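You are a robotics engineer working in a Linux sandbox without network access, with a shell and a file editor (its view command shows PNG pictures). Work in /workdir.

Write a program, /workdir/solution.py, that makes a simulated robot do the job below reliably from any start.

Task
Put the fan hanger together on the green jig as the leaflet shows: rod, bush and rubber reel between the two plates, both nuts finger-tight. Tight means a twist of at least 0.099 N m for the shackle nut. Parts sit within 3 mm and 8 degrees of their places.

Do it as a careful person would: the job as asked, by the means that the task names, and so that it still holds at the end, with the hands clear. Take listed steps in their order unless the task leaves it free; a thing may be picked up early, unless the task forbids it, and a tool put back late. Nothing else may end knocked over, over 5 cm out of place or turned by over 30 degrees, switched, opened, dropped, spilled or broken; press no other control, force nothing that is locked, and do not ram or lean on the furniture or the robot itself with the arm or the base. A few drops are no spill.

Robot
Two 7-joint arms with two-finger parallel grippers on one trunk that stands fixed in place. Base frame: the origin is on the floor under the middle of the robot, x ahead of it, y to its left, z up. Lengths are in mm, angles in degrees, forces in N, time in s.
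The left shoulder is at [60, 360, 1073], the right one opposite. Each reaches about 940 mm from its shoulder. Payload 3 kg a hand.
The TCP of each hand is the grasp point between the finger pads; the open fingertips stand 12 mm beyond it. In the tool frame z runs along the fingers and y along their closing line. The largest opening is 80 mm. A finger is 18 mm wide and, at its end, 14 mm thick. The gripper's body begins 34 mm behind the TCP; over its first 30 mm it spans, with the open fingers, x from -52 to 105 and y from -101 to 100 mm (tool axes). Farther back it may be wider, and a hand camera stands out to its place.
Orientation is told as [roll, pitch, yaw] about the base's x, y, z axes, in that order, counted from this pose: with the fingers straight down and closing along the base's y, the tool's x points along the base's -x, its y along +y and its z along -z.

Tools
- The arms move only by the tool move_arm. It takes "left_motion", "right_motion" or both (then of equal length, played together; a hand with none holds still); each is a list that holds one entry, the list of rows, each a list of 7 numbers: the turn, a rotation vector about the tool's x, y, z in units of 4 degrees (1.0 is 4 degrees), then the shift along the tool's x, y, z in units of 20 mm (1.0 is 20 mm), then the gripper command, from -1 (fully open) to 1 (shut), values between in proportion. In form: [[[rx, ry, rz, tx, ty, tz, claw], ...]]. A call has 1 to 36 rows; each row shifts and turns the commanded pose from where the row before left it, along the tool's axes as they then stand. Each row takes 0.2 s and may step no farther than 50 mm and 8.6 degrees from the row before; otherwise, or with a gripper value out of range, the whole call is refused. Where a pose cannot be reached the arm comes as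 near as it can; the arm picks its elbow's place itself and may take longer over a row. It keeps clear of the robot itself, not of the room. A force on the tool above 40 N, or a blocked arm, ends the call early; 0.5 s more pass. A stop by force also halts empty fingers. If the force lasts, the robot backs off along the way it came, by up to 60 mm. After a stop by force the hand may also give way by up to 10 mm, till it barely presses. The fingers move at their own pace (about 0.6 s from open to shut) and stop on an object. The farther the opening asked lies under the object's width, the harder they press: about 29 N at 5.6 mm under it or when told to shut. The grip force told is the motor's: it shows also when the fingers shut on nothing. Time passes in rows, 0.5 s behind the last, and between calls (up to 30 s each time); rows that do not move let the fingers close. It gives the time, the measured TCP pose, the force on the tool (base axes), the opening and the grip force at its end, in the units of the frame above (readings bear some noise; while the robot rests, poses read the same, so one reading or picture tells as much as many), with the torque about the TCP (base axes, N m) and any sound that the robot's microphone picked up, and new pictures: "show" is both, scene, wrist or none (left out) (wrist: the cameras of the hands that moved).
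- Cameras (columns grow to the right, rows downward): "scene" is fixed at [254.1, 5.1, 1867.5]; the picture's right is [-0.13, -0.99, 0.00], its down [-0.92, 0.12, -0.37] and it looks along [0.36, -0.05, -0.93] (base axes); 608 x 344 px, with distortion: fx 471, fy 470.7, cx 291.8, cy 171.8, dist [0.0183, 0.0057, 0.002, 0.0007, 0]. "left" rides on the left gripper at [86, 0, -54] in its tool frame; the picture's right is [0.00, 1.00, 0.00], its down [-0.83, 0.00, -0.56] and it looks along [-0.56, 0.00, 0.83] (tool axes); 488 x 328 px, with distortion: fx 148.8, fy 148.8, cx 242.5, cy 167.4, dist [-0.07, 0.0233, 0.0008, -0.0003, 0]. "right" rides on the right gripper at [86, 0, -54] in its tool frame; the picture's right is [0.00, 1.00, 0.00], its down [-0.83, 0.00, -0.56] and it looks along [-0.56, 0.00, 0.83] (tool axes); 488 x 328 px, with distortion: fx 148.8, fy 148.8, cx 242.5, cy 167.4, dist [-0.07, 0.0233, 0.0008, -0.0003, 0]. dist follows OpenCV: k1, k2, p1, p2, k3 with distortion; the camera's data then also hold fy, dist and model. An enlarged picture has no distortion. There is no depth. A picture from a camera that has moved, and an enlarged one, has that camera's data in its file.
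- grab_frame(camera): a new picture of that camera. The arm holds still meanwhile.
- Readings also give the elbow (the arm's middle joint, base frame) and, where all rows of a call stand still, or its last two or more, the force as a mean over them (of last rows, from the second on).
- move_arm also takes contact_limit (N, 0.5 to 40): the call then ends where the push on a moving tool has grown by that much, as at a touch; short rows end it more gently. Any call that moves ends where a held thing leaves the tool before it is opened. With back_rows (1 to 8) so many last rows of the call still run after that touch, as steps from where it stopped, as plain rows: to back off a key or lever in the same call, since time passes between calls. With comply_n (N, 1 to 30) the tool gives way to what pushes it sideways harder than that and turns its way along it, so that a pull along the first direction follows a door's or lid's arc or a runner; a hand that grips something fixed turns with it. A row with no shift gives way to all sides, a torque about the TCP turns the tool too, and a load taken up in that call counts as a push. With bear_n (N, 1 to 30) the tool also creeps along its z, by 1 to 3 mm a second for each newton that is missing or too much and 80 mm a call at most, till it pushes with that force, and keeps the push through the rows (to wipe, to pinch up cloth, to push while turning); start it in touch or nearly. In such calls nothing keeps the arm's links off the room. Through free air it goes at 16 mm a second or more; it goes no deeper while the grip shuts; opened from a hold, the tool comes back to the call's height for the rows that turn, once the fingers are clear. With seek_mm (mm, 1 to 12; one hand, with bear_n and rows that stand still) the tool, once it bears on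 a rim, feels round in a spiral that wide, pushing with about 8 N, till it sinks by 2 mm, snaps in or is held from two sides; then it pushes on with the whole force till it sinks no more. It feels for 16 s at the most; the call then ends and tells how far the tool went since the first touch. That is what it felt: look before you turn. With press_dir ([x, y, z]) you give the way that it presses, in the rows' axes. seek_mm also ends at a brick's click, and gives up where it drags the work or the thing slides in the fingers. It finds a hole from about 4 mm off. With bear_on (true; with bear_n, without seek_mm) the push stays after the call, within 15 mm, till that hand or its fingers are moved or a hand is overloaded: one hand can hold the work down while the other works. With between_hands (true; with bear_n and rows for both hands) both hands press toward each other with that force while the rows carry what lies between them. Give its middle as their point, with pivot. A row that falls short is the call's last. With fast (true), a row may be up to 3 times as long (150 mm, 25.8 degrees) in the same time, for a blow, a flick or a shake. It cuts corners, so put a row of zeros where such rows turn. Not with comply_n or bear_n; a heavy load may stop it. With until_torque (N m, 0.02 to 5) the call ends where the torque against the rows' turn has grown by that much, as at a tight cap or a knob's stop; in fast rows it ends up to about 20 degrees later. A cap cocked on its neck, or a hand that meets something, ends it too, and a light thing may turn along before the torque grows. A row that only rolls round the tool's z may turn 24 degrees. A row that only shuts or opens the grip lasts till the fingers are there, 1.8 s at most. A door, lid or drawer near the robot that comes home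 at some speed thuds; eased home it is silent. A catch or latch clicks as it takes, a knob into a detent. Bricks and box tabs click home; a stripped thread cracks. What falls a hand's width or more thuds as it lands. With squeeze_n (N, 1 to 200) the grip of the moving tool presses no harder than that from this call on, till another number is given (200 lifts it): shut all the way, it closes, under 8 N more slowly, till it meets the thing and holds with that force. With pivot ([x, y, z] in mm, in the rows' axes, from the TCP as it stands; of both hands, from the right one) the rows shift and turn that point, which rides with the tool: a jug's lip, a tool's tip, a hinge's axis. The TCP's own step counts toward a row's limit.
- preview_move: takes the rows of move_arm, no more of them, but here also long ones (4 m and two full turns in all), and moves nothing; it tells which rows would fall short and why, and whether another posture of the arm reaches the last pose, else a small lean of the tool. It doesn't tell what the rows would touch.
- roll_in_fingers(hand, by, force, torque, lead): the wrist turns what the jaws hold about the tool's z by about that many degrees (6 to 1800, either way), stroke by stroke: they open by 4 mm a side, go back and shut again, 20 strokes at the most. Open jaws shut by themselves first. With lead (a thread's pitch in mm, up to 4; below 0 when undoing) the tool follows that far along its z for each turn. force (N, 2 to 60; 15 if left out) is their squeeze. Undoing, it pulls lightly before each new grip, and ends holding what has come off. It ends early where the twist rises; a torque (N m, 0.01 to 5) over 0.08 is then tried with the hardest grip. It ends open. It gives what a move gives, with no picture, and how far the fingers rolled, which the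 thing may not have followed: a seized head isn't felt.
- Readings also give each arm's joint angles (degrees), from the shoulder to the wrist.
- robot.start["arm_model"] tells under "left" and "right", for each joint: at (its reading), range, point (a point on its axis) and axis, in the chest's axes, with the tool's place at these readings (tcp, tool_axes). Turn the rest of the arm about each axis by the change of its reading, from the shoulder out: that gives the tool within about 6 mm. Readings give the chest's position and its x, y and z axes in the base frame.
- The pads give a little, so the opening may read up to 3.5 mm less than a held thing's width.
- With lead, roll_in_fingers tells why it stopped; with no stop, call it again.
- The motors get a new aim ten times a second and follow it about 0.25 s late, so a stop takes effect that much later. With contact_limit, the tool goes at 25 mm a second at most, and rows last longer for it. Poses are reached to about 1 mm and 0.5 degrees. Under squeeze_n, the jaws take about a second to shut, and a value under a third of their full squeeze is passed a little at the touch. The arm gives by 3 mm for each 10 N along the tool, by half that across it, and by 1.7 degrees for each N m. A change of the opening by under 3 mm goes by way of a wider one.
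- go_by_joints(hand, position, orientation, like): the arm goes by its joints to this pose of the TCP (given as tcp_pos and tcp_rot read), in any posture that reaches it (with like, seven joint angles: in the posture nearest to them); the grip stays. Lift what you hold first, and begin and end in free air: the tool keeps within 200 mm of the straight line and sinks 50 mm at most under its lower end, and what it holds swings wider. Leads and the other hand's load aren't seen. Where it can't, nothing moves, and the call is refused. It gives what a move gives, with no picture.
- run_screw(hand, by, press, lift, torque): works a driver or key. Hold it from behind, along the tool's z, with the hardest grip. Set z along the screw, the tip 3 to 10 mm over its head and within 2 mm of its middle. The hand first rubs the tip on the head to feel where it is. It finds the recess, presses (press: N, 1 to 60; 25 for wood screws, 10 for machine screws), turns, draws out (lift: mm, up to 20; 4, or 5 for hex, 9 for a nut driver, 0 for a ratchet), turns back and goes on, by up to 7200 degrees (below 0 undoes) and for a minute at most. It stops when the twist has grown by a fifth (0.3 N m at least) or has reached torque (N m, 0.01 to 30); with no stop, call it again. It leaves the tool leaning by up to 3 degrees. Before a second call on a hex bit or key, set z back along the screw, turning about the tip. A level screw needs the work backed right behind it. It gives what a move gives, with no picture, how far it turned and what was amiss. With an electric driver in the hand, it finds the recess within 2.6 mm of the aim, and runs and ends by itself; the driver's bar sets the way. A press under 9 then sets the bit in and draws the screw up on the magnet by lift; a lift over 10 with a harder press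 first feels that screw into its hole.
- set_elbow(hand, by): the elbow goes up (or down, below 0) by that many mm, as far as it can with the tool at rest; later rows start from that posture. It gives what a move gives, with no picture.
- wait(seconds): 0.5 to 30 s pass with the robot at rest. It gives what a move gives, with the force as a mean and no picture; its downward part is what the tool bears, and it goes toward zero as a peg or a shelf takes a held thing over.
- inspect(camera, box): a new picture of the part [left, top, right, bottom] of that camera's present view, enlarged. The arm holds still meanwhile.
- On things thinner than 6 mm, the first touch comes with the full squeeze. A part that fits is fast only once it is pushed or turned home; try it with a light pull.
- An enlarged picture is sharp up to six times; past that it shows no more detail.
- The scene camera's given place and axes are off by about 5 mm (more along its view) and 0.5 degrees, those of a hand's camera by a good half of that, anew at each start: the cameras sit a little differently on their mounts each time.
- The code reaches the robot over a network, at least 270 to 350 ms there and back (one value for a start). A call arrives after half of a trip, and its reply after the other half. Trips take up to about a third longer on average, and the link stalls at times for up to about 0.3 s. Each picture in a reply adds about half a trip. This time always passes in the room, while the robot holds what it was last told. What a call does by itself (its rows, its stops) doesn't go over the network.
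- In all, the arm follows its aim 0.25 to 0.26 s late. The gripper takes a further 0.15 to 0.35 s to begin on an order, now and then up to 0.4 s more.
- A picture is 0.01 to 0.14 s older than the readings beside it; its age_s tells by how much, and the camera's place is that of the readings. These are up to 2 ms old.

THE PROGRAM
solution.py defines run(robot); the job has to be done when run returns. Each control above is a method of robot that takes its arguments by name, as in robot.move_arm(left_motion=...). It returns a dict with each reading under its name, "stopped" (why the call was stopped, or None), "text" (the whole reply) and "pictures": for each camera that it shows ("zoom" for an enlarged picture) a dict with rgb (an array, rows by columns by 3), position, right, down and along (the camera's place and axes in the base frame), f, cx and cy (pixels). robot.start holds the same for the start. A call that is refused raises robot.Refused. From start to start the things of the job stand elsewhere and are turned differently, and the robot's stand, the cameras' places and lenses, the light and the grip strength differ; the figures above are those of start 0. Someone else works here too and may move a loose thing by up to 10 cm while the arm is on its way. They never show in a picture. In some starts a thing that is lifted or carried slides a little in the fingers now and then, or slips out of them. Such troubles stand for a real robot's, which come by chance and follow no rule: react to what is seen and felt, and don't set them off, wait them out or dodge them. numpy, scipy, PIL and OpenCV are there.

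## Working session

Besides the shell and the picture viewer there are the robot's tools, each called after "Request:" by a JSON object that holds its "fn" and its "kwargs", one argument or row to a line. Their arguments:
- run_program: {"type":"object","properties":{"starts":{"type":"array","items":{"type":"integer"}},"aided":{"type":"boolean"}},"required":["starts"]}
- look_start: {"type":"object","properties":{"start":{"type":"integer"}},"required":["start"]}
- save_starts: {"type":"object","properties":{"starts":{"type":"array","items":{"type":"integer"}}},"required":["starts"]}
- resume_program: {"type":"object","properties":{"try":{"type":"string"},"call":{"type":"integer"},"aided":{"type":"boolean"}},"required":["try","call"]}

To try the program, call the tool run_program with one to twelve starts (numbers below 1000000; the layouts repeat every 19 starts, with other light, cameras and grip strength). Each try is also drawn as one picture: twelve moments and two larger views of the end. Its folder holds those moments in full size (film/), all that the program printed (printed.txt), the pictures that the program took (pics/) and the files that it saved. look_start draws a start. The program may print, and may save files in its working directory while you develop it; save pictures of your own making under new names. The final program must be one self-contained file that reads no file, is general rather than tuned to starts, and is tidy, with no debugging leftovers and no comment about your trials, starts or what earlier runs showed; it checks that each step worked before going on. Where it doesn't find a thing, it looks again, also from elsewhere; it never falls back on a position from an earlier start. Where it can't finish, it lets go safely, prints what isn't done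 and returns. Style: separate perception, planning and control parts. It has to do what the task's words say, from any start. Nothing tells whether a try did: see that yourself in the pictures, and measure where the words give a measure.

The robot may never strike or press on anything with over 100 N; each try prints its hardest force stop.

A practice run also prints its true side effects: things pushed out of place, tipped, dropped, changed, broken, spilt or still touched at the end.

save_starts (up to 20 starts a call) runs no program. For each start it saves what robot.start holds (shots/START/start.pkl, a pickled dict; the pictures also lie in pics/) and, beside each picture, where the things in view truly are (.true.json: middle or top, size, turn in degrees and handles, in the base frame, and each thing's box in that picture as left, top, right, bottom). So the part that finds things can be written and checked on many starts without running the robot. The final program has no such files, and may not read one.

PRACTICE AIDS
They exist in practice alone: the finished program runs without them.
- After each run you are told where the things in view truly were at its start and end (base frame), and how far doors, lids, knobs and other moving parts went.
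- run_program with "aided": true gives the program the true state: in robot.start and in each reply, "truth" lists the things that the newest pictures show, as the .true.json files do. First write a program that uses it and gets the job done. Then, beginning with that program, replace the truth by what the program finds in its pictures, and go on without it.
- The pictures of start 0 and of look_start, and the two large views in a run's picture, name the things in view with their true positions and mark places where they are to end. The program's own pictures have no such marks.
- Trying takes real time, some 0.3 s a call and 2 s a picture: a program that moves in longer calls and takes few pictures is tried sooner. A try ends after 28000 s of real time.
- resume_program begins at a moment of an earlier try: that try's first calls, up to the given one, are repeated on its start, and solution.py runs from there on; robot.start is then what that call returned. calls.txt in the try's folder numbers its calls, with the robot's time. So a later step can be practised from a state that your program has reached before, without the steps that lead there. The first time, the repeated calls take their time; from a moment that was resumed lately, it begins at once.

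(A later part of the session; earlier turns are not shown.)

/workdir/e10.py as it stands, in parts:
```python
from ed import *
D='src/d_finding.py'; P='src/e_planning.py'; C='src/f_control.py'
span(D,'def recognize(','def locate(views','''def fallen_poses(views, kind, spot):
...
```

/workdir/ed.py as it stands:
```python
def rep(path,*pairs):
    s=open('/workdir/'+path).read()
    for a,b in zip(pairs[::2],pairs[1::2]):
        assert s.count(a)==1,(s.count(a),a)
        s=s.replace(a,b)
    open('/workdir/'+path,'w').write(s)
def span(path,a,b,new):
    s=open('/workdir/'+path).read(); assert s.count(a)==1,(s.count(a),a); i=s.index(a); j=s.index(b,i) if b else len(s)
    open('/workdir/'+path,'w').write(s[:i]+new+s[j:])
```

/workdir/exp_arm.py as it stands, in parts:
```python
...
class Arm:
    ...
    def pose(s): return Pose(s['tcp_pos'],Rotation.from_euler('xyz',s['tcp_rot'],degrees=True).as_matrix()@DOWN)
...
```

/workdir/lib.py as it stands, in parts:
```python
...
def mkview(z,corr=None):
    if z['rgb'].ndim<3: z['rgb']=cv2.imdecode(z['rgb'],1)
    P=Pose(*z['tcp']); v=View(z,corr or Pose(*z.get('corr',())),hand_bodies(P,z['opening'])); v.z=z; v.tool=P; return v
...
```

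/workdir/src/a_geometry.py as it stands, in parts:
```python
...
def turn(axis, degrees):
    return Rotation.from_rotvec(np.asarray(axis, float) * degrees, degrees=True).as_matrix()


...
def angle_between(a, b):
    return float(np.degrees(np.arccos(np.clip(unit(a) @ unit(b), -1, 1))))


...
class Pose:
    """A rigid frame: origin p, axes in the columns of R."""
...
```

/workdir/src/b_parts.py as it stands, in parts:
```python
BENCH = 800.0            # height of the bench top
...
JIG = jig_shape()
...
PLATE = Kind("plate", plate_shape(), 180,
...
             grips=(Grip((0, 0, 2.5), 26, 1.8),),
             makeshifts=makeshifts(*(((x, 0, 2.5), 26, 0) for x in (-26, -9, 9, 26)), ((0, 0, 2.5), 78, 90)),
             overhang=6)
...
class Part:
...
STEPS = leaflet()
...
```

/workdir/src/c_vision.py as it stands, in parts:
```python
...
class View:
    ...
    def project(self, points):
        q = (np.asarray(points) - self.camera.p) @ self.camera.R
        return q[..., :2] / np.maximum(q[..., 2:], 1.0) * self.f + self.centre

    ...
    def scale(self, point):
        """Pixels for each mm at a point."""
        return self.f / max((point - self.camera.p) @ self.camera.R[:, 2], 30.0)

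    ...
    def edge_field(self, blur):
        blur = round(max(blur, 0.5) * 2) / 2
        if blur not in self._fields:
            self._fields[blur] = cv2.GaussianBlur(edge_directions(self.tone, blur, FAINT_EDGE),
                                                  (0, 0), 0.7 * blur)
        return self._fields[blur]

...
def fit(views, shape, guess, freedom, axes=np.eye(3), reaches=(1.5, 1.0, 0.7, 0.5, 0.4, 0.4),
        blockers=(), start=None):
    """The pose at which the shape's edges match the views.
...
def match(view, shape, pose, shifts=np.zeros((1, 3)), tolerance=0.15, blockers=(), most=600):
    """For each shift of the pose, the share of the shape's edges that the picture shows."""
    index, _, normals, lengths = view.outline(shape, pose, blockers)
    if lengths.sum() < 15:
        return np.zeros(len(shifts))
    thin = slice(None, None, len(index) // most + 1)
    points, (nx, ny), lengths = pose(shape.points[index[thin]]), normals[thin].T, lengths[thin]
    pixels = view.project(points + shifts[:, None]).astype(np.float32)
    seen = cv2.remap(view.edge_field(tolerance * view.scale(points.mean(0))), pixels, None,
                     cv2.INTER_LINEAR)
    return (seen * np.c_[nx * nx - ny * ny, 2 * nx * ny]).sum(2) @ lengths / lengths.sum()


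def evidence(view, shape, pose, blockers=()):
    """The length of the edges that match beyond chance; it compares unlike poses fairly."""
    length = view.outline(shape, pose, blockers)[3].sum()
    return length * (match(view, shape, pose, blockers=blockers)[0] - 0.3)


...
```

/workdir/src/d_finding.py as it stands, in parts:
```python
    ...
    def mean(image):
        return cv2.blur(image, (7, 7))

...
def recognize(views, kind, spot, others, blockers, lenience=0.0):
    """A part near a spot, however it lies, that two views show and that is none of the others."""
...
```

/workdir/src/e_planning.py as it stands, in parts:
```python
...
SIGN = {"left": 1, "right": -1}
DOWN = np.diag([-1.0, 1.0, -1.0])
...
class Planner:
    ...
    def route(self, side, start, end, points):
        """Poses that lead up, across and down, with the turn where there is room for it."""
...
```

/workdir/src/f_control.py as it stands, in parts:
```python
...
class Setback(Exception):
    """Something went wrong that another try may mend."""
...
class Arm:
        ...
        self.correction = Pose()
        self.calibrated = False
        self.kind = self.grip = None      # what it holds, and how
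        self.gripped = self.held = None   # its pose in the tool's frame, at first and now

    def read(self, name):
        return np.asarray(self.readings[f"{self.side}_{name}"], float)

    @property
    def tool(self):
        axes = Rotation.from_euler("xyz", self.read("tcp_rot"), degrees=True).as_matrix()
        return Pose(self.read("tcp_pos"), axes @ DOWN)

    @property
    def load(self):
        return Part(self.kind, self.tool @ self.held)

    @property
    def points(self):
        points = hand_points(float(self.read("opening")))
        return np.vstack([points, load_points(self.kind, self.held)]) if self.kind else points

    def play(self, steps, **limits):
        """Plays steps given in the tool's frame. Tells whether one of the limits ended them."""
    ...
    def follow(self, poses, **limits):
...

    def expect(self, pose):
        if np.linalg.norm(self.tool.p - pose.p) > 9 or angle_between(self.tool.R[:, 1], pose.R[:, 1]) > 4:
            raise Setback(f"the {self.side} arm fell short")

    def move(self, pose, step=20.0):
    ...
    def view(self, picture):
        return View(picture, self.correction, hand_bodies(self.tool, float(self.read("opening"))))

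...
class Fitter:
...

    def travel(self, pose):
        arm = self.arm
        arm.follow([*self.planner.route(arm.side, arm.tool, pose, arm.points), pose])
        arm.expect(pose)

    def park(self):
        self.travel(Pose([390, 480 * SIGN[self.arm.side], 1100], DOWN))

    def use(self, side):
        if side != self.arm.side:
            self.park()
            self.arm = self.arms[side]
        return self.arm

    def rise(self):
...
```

View /workdir/runs/023_start140/film.png

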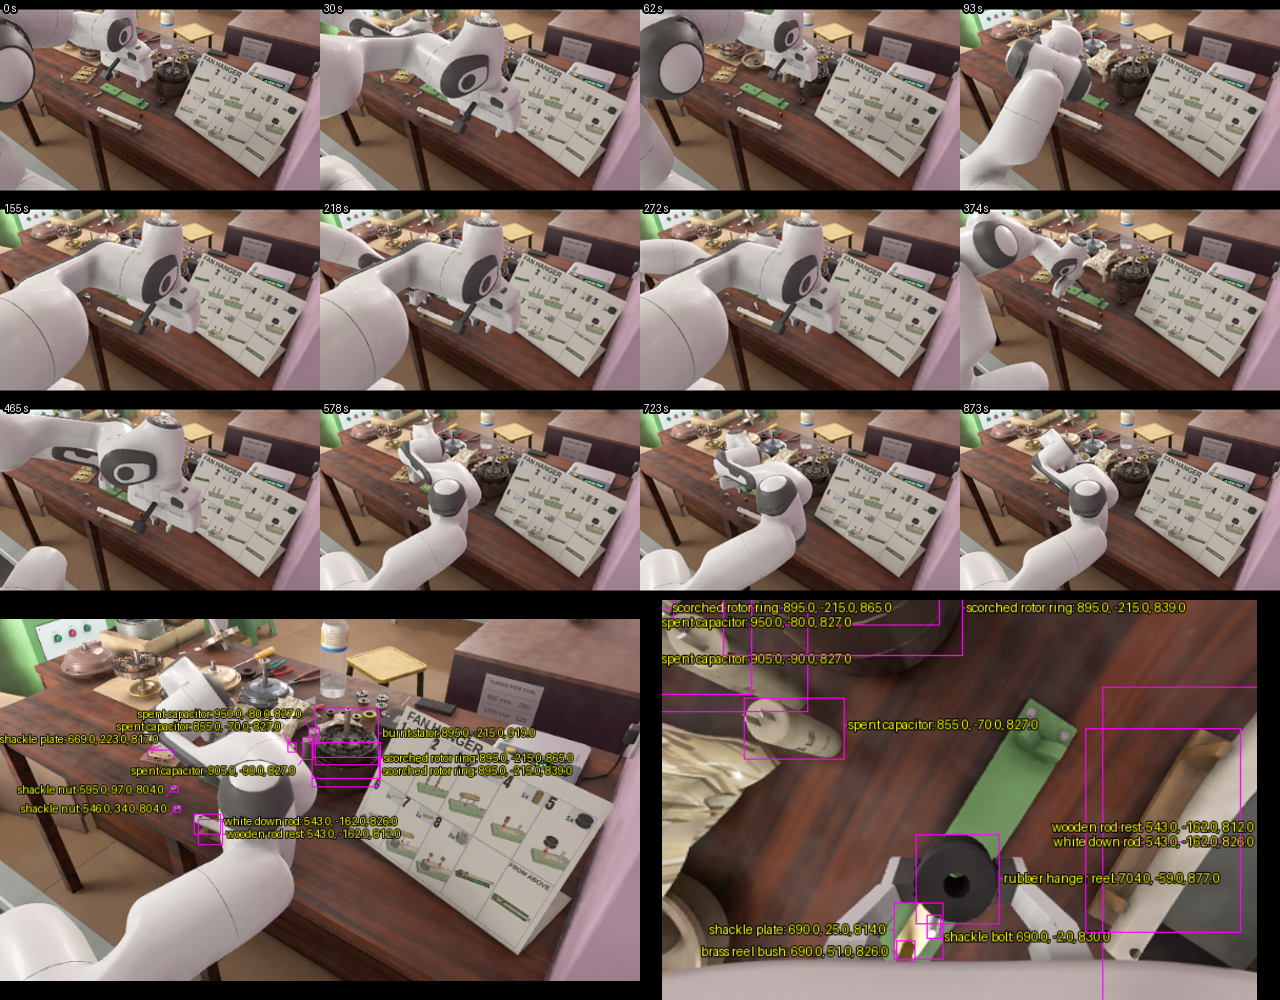

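```bash
cd /workdir && python3 - <<'E'
from ed import *
rep('src/c_vision.py','''    pixels = view.project(points + shifts[:, None]).astype(np.float32)
    seen = cv2.remap(view.edge_field(tolerance * view.scale(points.mean(0))), pixels, None,
                     cv2.INTER_LINEAR)
    return (seen * np.c_[nx * nx - ny * ny, 2 * nx * ny]).sum(2) @ lengths / lengths.sum()
''','''    to_picture = view.matrix @ view.camera.R.T
    u, v, w = (np.float32(to_picture @ (points - view.camera.p).T)[:, None]
               + np.float32(to_picture @ shifts.T)[..., None])
    seen = cv2.remap(view.edge_field(tolerance * view.scale(points.mean(0))), u / w, v / w, cv2.INTER_LINEAR)
    wanted = np.c_[nx * nx - ny * ny, 2 * nx * ny] * lengths[:, None] / lengths.sum()
    return seen.reshape(len(shifts), -1) @ np.float32(wanted).ravel()
''')
rep('src/f_control.py','''    @property
    def points(self):
''','''    @property
    def twisted(self):
        """Whether the shoulder is on its way into a mirrored posture, in which it reaches less."""
        return abs(self.read("joint angles")[2]) > 80

    @property
    def points(self):
''','''    def expect(self, pose):
        if np.linalg.norm(self.tool.p - pose.p) > 9 or angle_between(self.tool.R[:, 1], pose.R[:, 1]) > 4:
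            raise Setback(f"the {self.side} arm fell short")
''','''    def is_at(self, pose):
        return np.linalg.norm(self.tool.p - pose.p) < 9 and angle_between(self.tool.R[:, 1], pose.R[:, 1]) < 4

    def expect(self, pose):
        if not self.is_at(pose):
            raise Setback(f"the {self.side} arm fell short")

    def untwist(self, point):
        self.readings = self.robot.go_by_joints(hand=self.side, position=point, orientation=[0, 0, 0],
                                                like=[0, 20, 0, 75, 0, 85, 0])
''','''    def travel(self, pose):
        arm = self.arm
        arm.follow([*self.planner.route(arm.side, arm.tool, pose, arm.points), pose])
        arm.expect(pose)
''','''    def travel(self, pose):
        """Goes to a pose. A twisted arm is set right high over the bench; with a load, only if it must."""
        def drive(goal):
            arm.follow([*self.planner.route(arm.side, arm.tool, goal, arm.points), goal])

        arm = self.arm
        drive(pose)
        if arm.twisted and not (arm.kind and arm.is_at(pose)):
            aloft = [720, 200 * SIGN[arm.side], BENCH + 330]
            drive(Pose(aloft, DOWN))
            arm.untwist(aloft)
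            drive(pose)
        arm.expect(pose)
''')
E
cat > t39.py <<'E'
from lib import *
import cProfile,pstats
o=load('023_start139')
for i in (93,95,104,106,119,156):
    z=o[i]; J=Pose(*z['state'][z['hand']]); A=[Part(next(s for s in STEPS if s.name==m).kind,J@Pose(*p)) for m,p in z['fitted'].items()]
    B=[(JIG,J)]+[a.body for a in A]; vs=[mkview(o[z['rec'][0]]),mkview(z)]
    T=Pose([714,165,816],turn(Z,80)@turn(X,45))@Pose(-PLATE.middle); T=fit(vs,PLATE.shape,T,[3]*6)
    t=time.time(); pr=cProfile.Profile(); pr.enable(); r=recognize(vs,PLATE,z['rec'][2],A,B,.5); pr.disable()
    print(i,'true',[(match(v,PLATE.shape,T,blockers=B)[0].round(2).item(),round(evidence(v,PLATE.shape,T,B))) for v in vs],'found',r.middle,round(r.tilt),[(match(v,*r.body,blockers=B)[0].round(2).item(),round(evidence(v,*r.body,B))) for v in vs],round(time.time()-t))
pstats.Stats(pr).sort_stats('tottime').print_stats(6)
E
OMP_NUM_THREADS=1 python3 t39.py | sed -E 's/(\.[0-9]{2})[0-9]+/\1/g' | cut -c1-150 | grep -v '^$'
```

```text
93 true [(0.79, 136), (0.77, 133)] found [714.96 165.34 819.55] 37 [(0.68, 112), (0.68, 113)] 10
95 true [(0.79, 135), (0.76, 130)] found [714.68 165.39 819.74] 37 [(0.69, 113), (0.69, 116)] 8
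104 true [(0.76, 131), (0.77, 133)] found [714.84 165.5  819.57] 37 [(0.68, 110), (0.68, 108)] 8
106 true [(0.75, 129), (0.75, 126)] found [716.49 165.34 816.49] 37 [(0.68, 110), (0.68, 110)] 8
119 true [(0.77, 118), (0.79, 107)] found [715.02 163.08 817.22] 39 [(0.70, 103), (0.72, 96)] 8
156 true [(0.79, 113), (0.77, 100)] found [672.97 110.66 808.44] 38 [(0.73, 117), (0.70, 101)] 9
         1131574 function calls (1122463 primitive calls) in 8.54 seconds
   Ordered by: internal time
   List reduced from 222 to 6 due to restriction <6>
   ncalls  tottime  percall  cumtime  percall filename:lineno(function)
     3073    1.59    0.00    1.59    0.00 {remap}
    21506    1.33    0.00    2.32    0.00 /workdir/src/a_geometry.py:116(hides)
    76289    1.31    0.00    1.31    0.00 {method 'reduce' of 'numpy.ufunc' objects}
      985    1.28    0.00    4.55    0.00 /workdir/src/c_vision.py:164(match)
      696    0.37    0.00    0.89    0.00 /workdir/src/c_vision.py:107(nearest_edges)
     1993    0.28    0.00    4.04    0.00 /workdir/src/c_vision.py:93(outline)
```

```bash
cd /workdir; ls; wc -l src/*; cat mk.sh; cat src/a_geometry.py src/b_parts.py
```

```text
R1.txt
R2.txt
cal13.pkl
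cfg.py
chg.pkl
chg2.pkl
dbg.py
drop.py
e1.py
e10.py
e2.py
e3.py
e4.py
e5.py
e6.py
e7.py
e8.py
e9.py
ed.py
ev.sh
exp_arm.py
exp_base.py
jigs.pkl
layouts.pkl
lg.sh
lib.py
lp.sh
mk.sh
mont.py
old
p1.txt
p2.txt
pics
plan_before.txt
recs.pkl
runs
shots
show.py
shw.py
solution.py
src
start0
t1.py
t10.py
t11.py
t12.py
t13.py
t14.py
t15.py
t16.py
t17.py
t18.py
t19.py
t2.py
t20.py
t21.py
t22.py
t23.py
t24.py
t25.py
t26.py
t27.py
t28.py
t29.py
t3.py
t30.py
t31.py
t32.py
t33.py
t34.py
t35.py
t36.py
t37.py
t38.py
t39.py
t4.py
t5.py
t6.py
t7.py
t8.py
t9.py
v
  173 src/a_geometry.py
  260 src/b_parts.py
  217 src/c_vision.py
  344 src/d_finding.py
  344 src/e_planning.py
  600 src/f_control.py
 1938 total
cat src/*.py $1 > solution.py; python3 -c "exec(open('solution.py').read())"
"""Puts the fan hanger together on the green jig, in the order of the leaflet.

The file has four parts: geometry, perception, planning and control.
Lengths are in mm, angles in degrees and forces in N, all in the robot's base frame.
"""
import itertools
from dataclasses import dataclass, replace
from functools import lru_cache

import cv2
import numpy as np
from scipy import ndimage
from scipy.spatial import KDTree
from scipy.spatial.transform import Rotation

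# ======================================================================================
# Geometry: poses and the shapes of the parts
# ======================================================================================

X, Y, Z = np.eye(3)


def unit(v):
    return v / np.maximum(np.linalg.norm(v, axis=-1, keepdims=True), 1e-12)


def turn(axis, degrees):
    return Rotation.from_rotvec(np.asarray(axis, float) * degrees, degrees=True).as_matrix()


def turn_vector(matrix):
    return Rotation.from_matrix(matrix).as_rotvec(degrees=True)


def wrap(angle, period=360.0):
    return (angle + period / 2) % period - period / 2


def heading(v):
    return float(np.degrees(np.arctan2(v[1], v[0])))


def angle_between(a, b):
    return float(np.degrees(np.arccos(np.clip(unit(a) @ unit(b), -1, 1))))


def flat_distance(a, b):
    return float(np.hypot(a[0] - b[0], a[1] - b[1]))


class Pose:
    """A rigid frame: origin p, axes in the columns of R."""

    def __init__(self, p=(0, 0, 0), R=np.eye(3)):
        self.p, self.R = np.array(p, float), np.array(R, float)

    def __matmul__(self, other):
        return Pose(self.p + self.R @ other.p, self.R @ other.R)

    def __call__(self, points):
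        return np.asarray(points, float) @ self.R.T + self.p

    def inverse(self):
        return Pose(-self.R.T @ self.p, self.R.T)

    def shifted(self, by):
        return Pose(self.p + by, self.R)

    def spun(self, degrees):
        return self @ Pose(R=turn(Z, degrees))

    def nudged(self, step):
        """Shifted by step[:3] and turned by step[3:], both in its own axes."""
        return self @ Pose(step[:3], turn(step[3:], 1))


def ring(radius, z, count=32):
    a = np.arange(count) * 2 * np.pi / count
    return np.c_[radius * np.cos(a), radius * np.sin(a), np.full(count, float(z))]


def hexagon(across_flats, z):
    return ring(across_flats / np.sqrt(3), z, 6)


def rectangle(x0, x1, y0, y1, z):
    return np.array([[x0, y0, z], [x1, y0, z], [x1, y1, z], [x0, y1, z]], float)


def lattice(x0, x1, y0, y1, z0, z1, spacing):
    """Points that fill a box."""
    spans = [np.linspace(a, b, int(np.ceil((b - a) / spacing)) + 1)
             for a, b in ((x0, x1), (y0, y1), (z0, z1))]
    return np.stack(np.meshgrid(*spans), -1).reshape(-1, 3)


class Solid:
    """A convex body between two outlines; a rounded one has no creases on its side."""

    def __init__(self, bottom, top, rounded=False, capped=(True, True)):
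        self.corners = np.vstack([bottom, top])
        middle = self.corners.mean(0)
        after = np.roll(np.arange(len(bottom)), -1)
        cap = unit(np.cross(bottom - bottom.mean(0), bottom[after] - bottom.mean(0)).sum(0))
        anchors = np.vstack([bottom, bottom[0], top[0]])
        normals = np.vstack([unit(np.cross(bottom[after] - bottom, top - bottom)), cap, cap])
        normals *= np.sign(((anchors - middle) * normals).sum(1))[:, None]
        self.normals, self.offsets = normals, (normals * anchors).sum(1)
        self.edges = []
        for i, j in enumerate(after):
            self.edges.append((bottom[j], top[j], normals[i], normals[j], rounded))
            for outline, normal, shown in zip((bottom, top), normals[-2:], capped):
                if shown:
                    self.edges.append((outline[i], outline[j], normals[i], normal, False))

    def hides(self, eye, points, margin):
        """For each point, whether the line of sight runs through the body grown by margin."""
        room = self.offsets + margin - self.normals @ eye
        rate = (points - eye) @ self.normals.T + 1e-12
        crossing = room / rate
        enter = np.where(rate < 0, crossing, 0).max(1)
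        leave = np.where(rate > 0, crossing, 1).min(1)
        return np.maximum(enter, 0) < np.minimum(leave, 1)


def box(x0, x1, y0, y1, z0, z1, **options):
    return Solid(rectangle(x0, x1, y0, y1, z0), rectangle(x0, x1, y0, y1, z1), **options)


def cylinder(radius, z0, z1, **options):
    return Solid(ring(radius, z0), ring(radius, z1), rounded=True, **options)


class Shape:
    """Convex bodies and the rims of holes in them, with points spread along all edges.

    Rough bodies only take up room: their edges are not looked for.
    """

    def __init__(self, solids, rims=(), spacing=1.0, rough=()):
        self.solids = [*solids, *rough]
        edges = [edge for solid in solids for edge in solid.edges]
        for outline, normal in rims:
            edges += [(a, b, normal, normal, False)
                      for a, b in zip(outline, np.roll(outline, -1, 0))]
        rows = []
        for a, b, face, other_face, rounded in edges:
            length = np.linalg.norm(b - a)
            count = max(1, round(length / spacing))
            rows += [(a + (b - a) * (k + 0.5) / count, (b - a) / length, face, other_face,
                      rounded, length / count) for k in range(count)]
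        (self.points, self.tangents, self.faces, self.other_faces,
         self.rounded, self.lengths) = map(np.array, zip(*rows))
        self.corners = np.vstack([solid.corners for solid in self.solids])
        self.low, self.high = self.corners.min(0), self.corners.max(0)

    def hides(self, pose, eye, points, margin=0.0):
        to_local = pose.inverse()
        eye, points = to_local(eye), to_local(points)
        return np.any([solid.hides(eye, points, margin) for solid in self.solids], axis=0)

    def near(self, pose, points, margin):
        """For each point, whether it is within margin of the box around the shape."""
        local = pose.inverse()(points)
        return np.linalg.norm(local - np.clip(local, self.low, self.high), axis=-1) < margin

    def seen_from(self, eye):
        """Indices of the edge points that show from an eye given in the shape's frame."""
        sight = eye - self.points
        first = (sight * self.faces).sum(1) > 0
        second = (sight * self.other_faces).sum(1) > 0
        index = np.flatnonzero(np.where(self.rounded, first != second, first | second))
        return index[~self.hides(Pose(), eye, self.points[index], -0.1)]


BENCH = 800.0            # height of the bench top
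PITCH = 52.0             # between the two bolts
JIG_TOP = 11.5           # the pocket block's top over the bench
POCKET_FLOOR = 7.4
BOLT_LENGTH, HEAD_HEIGHT = 44.3, 5.3
PLATE_THICKNESS, SPACER_HEIGHT, NUT_HEIGHT = 3.0, 21.0, 9.0
ROD_RADIUS, ROD_HALF, ROD_HOLE = 10.5, 115.0, 102.0
THREAD_LEAD = 1.25
PAD = 4.0                # the middle of the finger pads along the tool's z
PLAIN_END = 4.8          # how far a nut slides onto a bolt before the thread takes it


def bore(radius, z0, z1, x=0.0):
    return [(ring(radius, z0) + x * X, -Z), (ring(radius, z1) + x * X, Z)]


def jig_shape():
    """Origin on the bench under the inner pocket, x toward the saddle."""
    return Shape([box(-82, 28, -26, 26, 0, JIG_TOP), box(28, 198, -26, 26, 0, 4)],
                 [(hexagon(13.75, JIG_TOP) + x * X, Z) for x in (0, -PITCH)],
                 rough=[box(160, 174, -24, 24, 4, 34)])


def bolt_shape():
    """Origin under the head, z toward the tip."""
    neck = BOLT_LENGTH - 2
    return Shape([Solid(hexagon(13, 0), hexagon(13, HEAD_HEIGHT)),
                  cylinder(3.95, HEAD_HEIGHT, neck, capped=(False, False)),
                  Solid(ring(3.95, neck), ring(3, BOLT_LENGTH), True, (False, True))], spacing=0.8)


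def plate_shape():
    """Origin in the middle of the underside, x through the holes."""
    a = np.linspace(-np.pi / 2, np.pi / 2, 21)
    end = np.c_[PITCH / 2 + 13 * np.cos(a), 13 * np.sin(a), 0 * a]
    outline = np.vstack([end, -end])
    return Shape([Solid(outline, outline + PLATE_THICKNESS * Z, True)],
                 [rim for x in (-PITCH / 2, PITCH / 2) for rim in bore(4.5, 0, PLATE_THICKNESS, x)])


def rod_shape():
    """Origin in the middle, x along the tube, z along its cross holes."""
    hole = ring(4.5, 0)
    hole[:, 2] = np.sqrt(ROD_RADIUS ** 2 - hole[:, 1] ** 2)
    ends = [ring(ROD_RADIUS, x)[:, [2, 0, 1]] for x in (-ROD_HALF, ROD_HALF)]
    return Shape([Solid(*ends, True)], [(hole * [1, 1, s] + x * X, s * Z)
                                        for x in (-ROD_HOLE, ROD_HOLE) for s in (1, -1)])


def reel_shape():
    """Origin in the middle of the underside; a groove between two flanges, chamfered outside."""
    def half(face, inward):
        def circle(radius, depth):
            return ring(radius, face + inward * depth)

        return [Solid(circle(18.5, 0), circle(20, 1.5), True, (True, False)),
                Solid(circle(20, 1.5), circle(20, 3.5), True),
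                Solid(circle(20, 3.5), circle(16.2, 7), True, (False, False)),
                Solid(circle(16.2, 7), circle(15, SPACER_HEIGHT / 2), True, (False, False))]

    return Shape(half(0, 1) + half(SPACER_HEIGHT, -1), bore(6.3, 0, SPACER_HEIGHT))


def bush_shape():
    top = SPACER_HEIGHT
    return Shape([Solid(ring(5.5, 0), ring(6, 0.5), True, (True, False)),
                  cylinder(6, 0.5, top - 0.5, capped=(True, False)),
                  Solid(ring(6, top - 0.5), ring(5.5, top), True, (False, True))], bore(4.8, 0, top))


def nut_shape():
    return Shape([Solid(hexagon(13, 0), hexagon(13, NUT_HEIGHT))], bore(4.35, 0, NUT_HEIGHT), 0.7)


def board_shape():
    """The board on whose two rails the plates are laid out. Origin between the plates."""
    return Shape([box(-55, 55, -44.5, 51.5, 0, 6), box(-45, 45, 53.5, 86.5, 0, 16)], spacing=2,
                 rough=[box(x - 2, x + 2, -39, 40, 6, 15.5) for x in (-14.5, 14.5)])


def cradle_shape():
    """What the rod is laid out on. Origin on the bench under the rod's middle."""
    return Shape([box(-100, 100, -19, 19, 0, 6)], spacing=2,
                 rough=[box(x - 6, x + 6, -19, 19, 6, 24) for x in (-75, 75)])


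def resting(height, tilt=0):
    return Pose((BENCH + height) * Z, turn(X, tilt))


def tilts(axis, *angles):
    return tuple(turn(axis, angle) for angle in angles)


@dataclass(frozen=True, eq=False)
class Grip:
    """How the pads go on a part."""
    hold: tuple               # the point between them
    width: float
    play: float = 6.5         # between the part and each open pad
    cost: float = 0.0
    swing: int = 0            # from the usual heading; at 90 they close on the part's ends
    slide: float = 0.0        # how far their middle stands beside the hold

    @property
    def opening(self):
        return self.width + 2 * self.play


def makeshifts(*grips):
    """From (hold, width, swing): narrow grips that just get a part away from what hems it in."""
    return tuple(Grip(hold, width, min(2.2, 40 - width / 2), 15 + abs(slide) + swing / 4, swing, slide)
                 for hold, width, swing in grips for slide in (0, 6, -6))


@dataclass(frozen=True, eq=False)
class Kind:
    """A sort of thing: how it looks, how it may lie and how it is held."""
    name: str
    shape: Shape
    period: int = 360         # a turn about z that leaves it as it was
    rests: tuple = ()         # poses that it is laid out in, the usual one first
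    tilts: tuple = ()         # how it may lie after a fall
    focus: tuple = (0, 0, 0)  # the point to look at
    extent: float = 0.0       # and how much around it
    likeness: float = 0.8     # the share of its edges that tells it from other things
    grips: tuple = ()
    makeshifts: tuple = ()
    sides: tuple = (0,)       # headings in its frame at which the hand's camera may stand
    overhang: float = -1.0    # how far the fingertips may reach under it
    settles: float = 30.0     # the tilt from which it safely falls back on its foot
    mouth: tuple = (0, 0, 0)  # the point that goes on or in first

    @property
    def middle(self):
        return (self.shape.low + self.shape.high) / 2

    @property
    def radius(self):
        return np.linalg.norm(self.shape.corners - self.middle, axis=1).max()

    @property
    def long(self):
        return self.period == 180


ROUND = 15
JIG = jig_shape()
BOARD, CRADLE = Kind("board", board_shape()), Kind("cradle", cradle_shape())
BOLT = Kind("bolt", bolt_shape(), 60,
            rests=(resting(0), resting(4.5), resting(6.5, 94)), tilts=tilts(X, 0, 94, 80, 108, 65, 45, 25),
            focus=(0, 0, 20), extent=25, likeness=0.65,
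            grips=(Grip((0, 0, 33), 7.9), Grip((0, 0, 36.5), 7.9, cost=3)),
            makeshifts=makeshifts(((0, 0, 2.6), 14, 0), ((0, 0, 22), 7.9, 0), ((0, 0, 38), 7.9, 0),
                                  ((0, 0, BOLT_LENGTH / 2), BOLT_LENGTH, 90)),
            sides=(0, 15, 30, 45), settles=8)
PLATE = Kind("plate", plate_shape(), 180,
             rests=(resting(16), resting(0)), tilts=tilts(Y, 0, 10, 22, 36) + tilts(X, 20, 38),
             focus=(0, 0, 1.5), extent=40, likeness=0.72,
             grips=(Grip((0, 0, 2.5), 26, 1.8),),
             makeshifts=makeshifts(*(((x, 0, 2.5), 26, 0) for x in (-26, -9, 9, 26)), ((0, 0, 2.5), 78, 90)),
             overhang=6)
BUSH = Kind("bush", bush_shape(), ROUND,
            rests=(resting(0), resting(4.5), resting(6, 90)), tilts=tilts(X, 0, 90, 68, 45, 22),
            focus=(0, 0, 10), extent=18, likeness=0.7,
            grips=(Grip((0, 0, 11), 12), Grip((0, 0, 15), 12, cost=3)),
            makeshifts=makeshifts(((0, 0, 15), 12, 0), ((0, 0, 10.5), SPACER_HEIGHT, 90)),
            settles=16)
REEL = Kind("reel", reel_shape(), ROUND,
            rests=(resting(0), resting(4.5)), tilts=tilts(X, 0, 90, 15, 75, 30, 60, 45),
            focus=(0, 0, 10), extent=26, likeness=0.5,
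            grips=(Grip((0, 0, 10), 39),),
            makeshifts=makeshifts(((0, 0, 12), 40, 0), ((0, 0, 10.5), SPACER_HEIGHT, 90)))
ROD = Kind("rod", rod_shape(), 180,
           rests=(resting(25.7), resting(ROD_RADIUS)), tilts=tilts(Y, 0, 8),
           focus=(-85, 0, 5), extent=36, likeness=0.75,
           grips=(Grip((-22, 0, -1), 21, 5), Grip((-40, 0, -1), 21, 5, cost=3)),
           makeshifts=makeshifts(((0, 0, 0), 21, 0), ((-30, 0, 0), 21, 0), ((30, 0, 0), 21, 0)),
           sides=(180,), settles=0, mouth=(-ROD_HOLE, 0, -ROD_RADIUS))
NUT = Kind("nut", nut_shape(), 60,
           rests=(resting(0), resting(4.5)), tilts=tilts(X, 0, 90, 25, 55),
           focus=(0, 0, 5), extent=14, likeness=0.58,
           grips=(Grip((0, 0, 4.5), 13), Grip((0, 0, 7.5), 13, cost=3)),
           makeshifts=makeshifts(*(((0, 0, 4.5), 13, swing) for swing in (0, 20, 40)),
                                 ((0, 0, 4.5), NUT_HEIGHT, 90)))
NUT_GRIP = NUT.grips[0]
KINDS = (ROD, PLATE, REEL, NUT, BUSH, BOLT)     # the easiest to tell first


@dataclass(eq=False)
class Part:
    kind: Kind
    pose: Pose
    askew: bool = False       # it may lean on something, as after a fall
    parked: bool = False      # it has been put on a free spot

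    @property
    def body(self):
        return self.kind.shape, self.pose

    @property
    def middle(self):
        return self.pose(self.kind.middle)

    @property
    def tilt(self):
        return angle_between(self.pose.R[:, 2], Z)

    @property
    def upright(self):
        return self.tilt < 40

    @property
    def foot(self):
        return self.pose(self.kind.shape.corners)[:, 2].min()

    def covers(self, point, margin):
        return bool(self.kind.shape.near(self.pose, point, margin))

    def ends_up(self):
        """The part with either end as its top, where both are alike and that end is not the lower."""
        if self.kind is BOLT:
            return [self]
        over = Part(self.kind, self.pose @ Pose(2 * self.kind.middle, turn(X, 180)), self.askew)
        return sorted((part for part in (self, over) if part.tilt < 110), key=lambda part: part.tilt)


@dataclass(frozen=True, eq=False)
class Step:
    """A step of the leaflet. Places and heights are in the jig's frame."""
    name: str
    kind: Kind
    place: tuple              # where the part is let go
    period: int               # a turn about z that fits as well
    entry: float              # the height at which its mouth meets its guide
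    guides: tuple = ()        # the steps whose parts it goes over; none for a pocket


def leaflet():
    tips = POCKET_FLOOR + BOLT_LENGTH
    lower = POCKET_FLOOR + HEAD_HEIGHT
    spacers = lower + PLATE_THICKNESS
    upper = spacers + SPACER_HEIGHT
    outer = Step("outer bolt", BOLT, (-PITCH, 0, POCKET_FLOOR), 60, JIG_TOP)
    inner = Step("inner bolt", BOLT, (0, 0, POCKET_FLOOR), 60, JIG_TOP)
    bush = Step("bush", BUSH, (-PITCH, 0, spacers), ROUND, tips, (outer,))
    return (outer, inner,
            Step("lower plate", PLATE, (-PITCH / 2, 0, lower), 180, tips, (outer, inner)),
            bush,
            Step("reel", REEL, (-PITCH, 0, spacers), ROUND, upper, (bush,)),
            Step("rod", ROD, (ROD_HOLE, 0, spacers + ROD_RADIUS), 360, tips, (inner,)),
            Step("upper plate", PLATE, (-PITCH / 2, 0, upper), 180, tips, (outer, inner)),
            Step("outer nut", NUT, (-PITCH, 0, tips - PLAIN_END), ROUND, tips, (outer,)),
            Step("inner nut", NUT, (0, 0, tips - PLAIN_END), ROUND, tips, (inner,)))


STEPS = leaflet()
NUT_SEAT = POCKET_FLOOR + HEAD_HEIGHT + 2 * PLATE_THICKNESS + SPACER_HEIGHT
```

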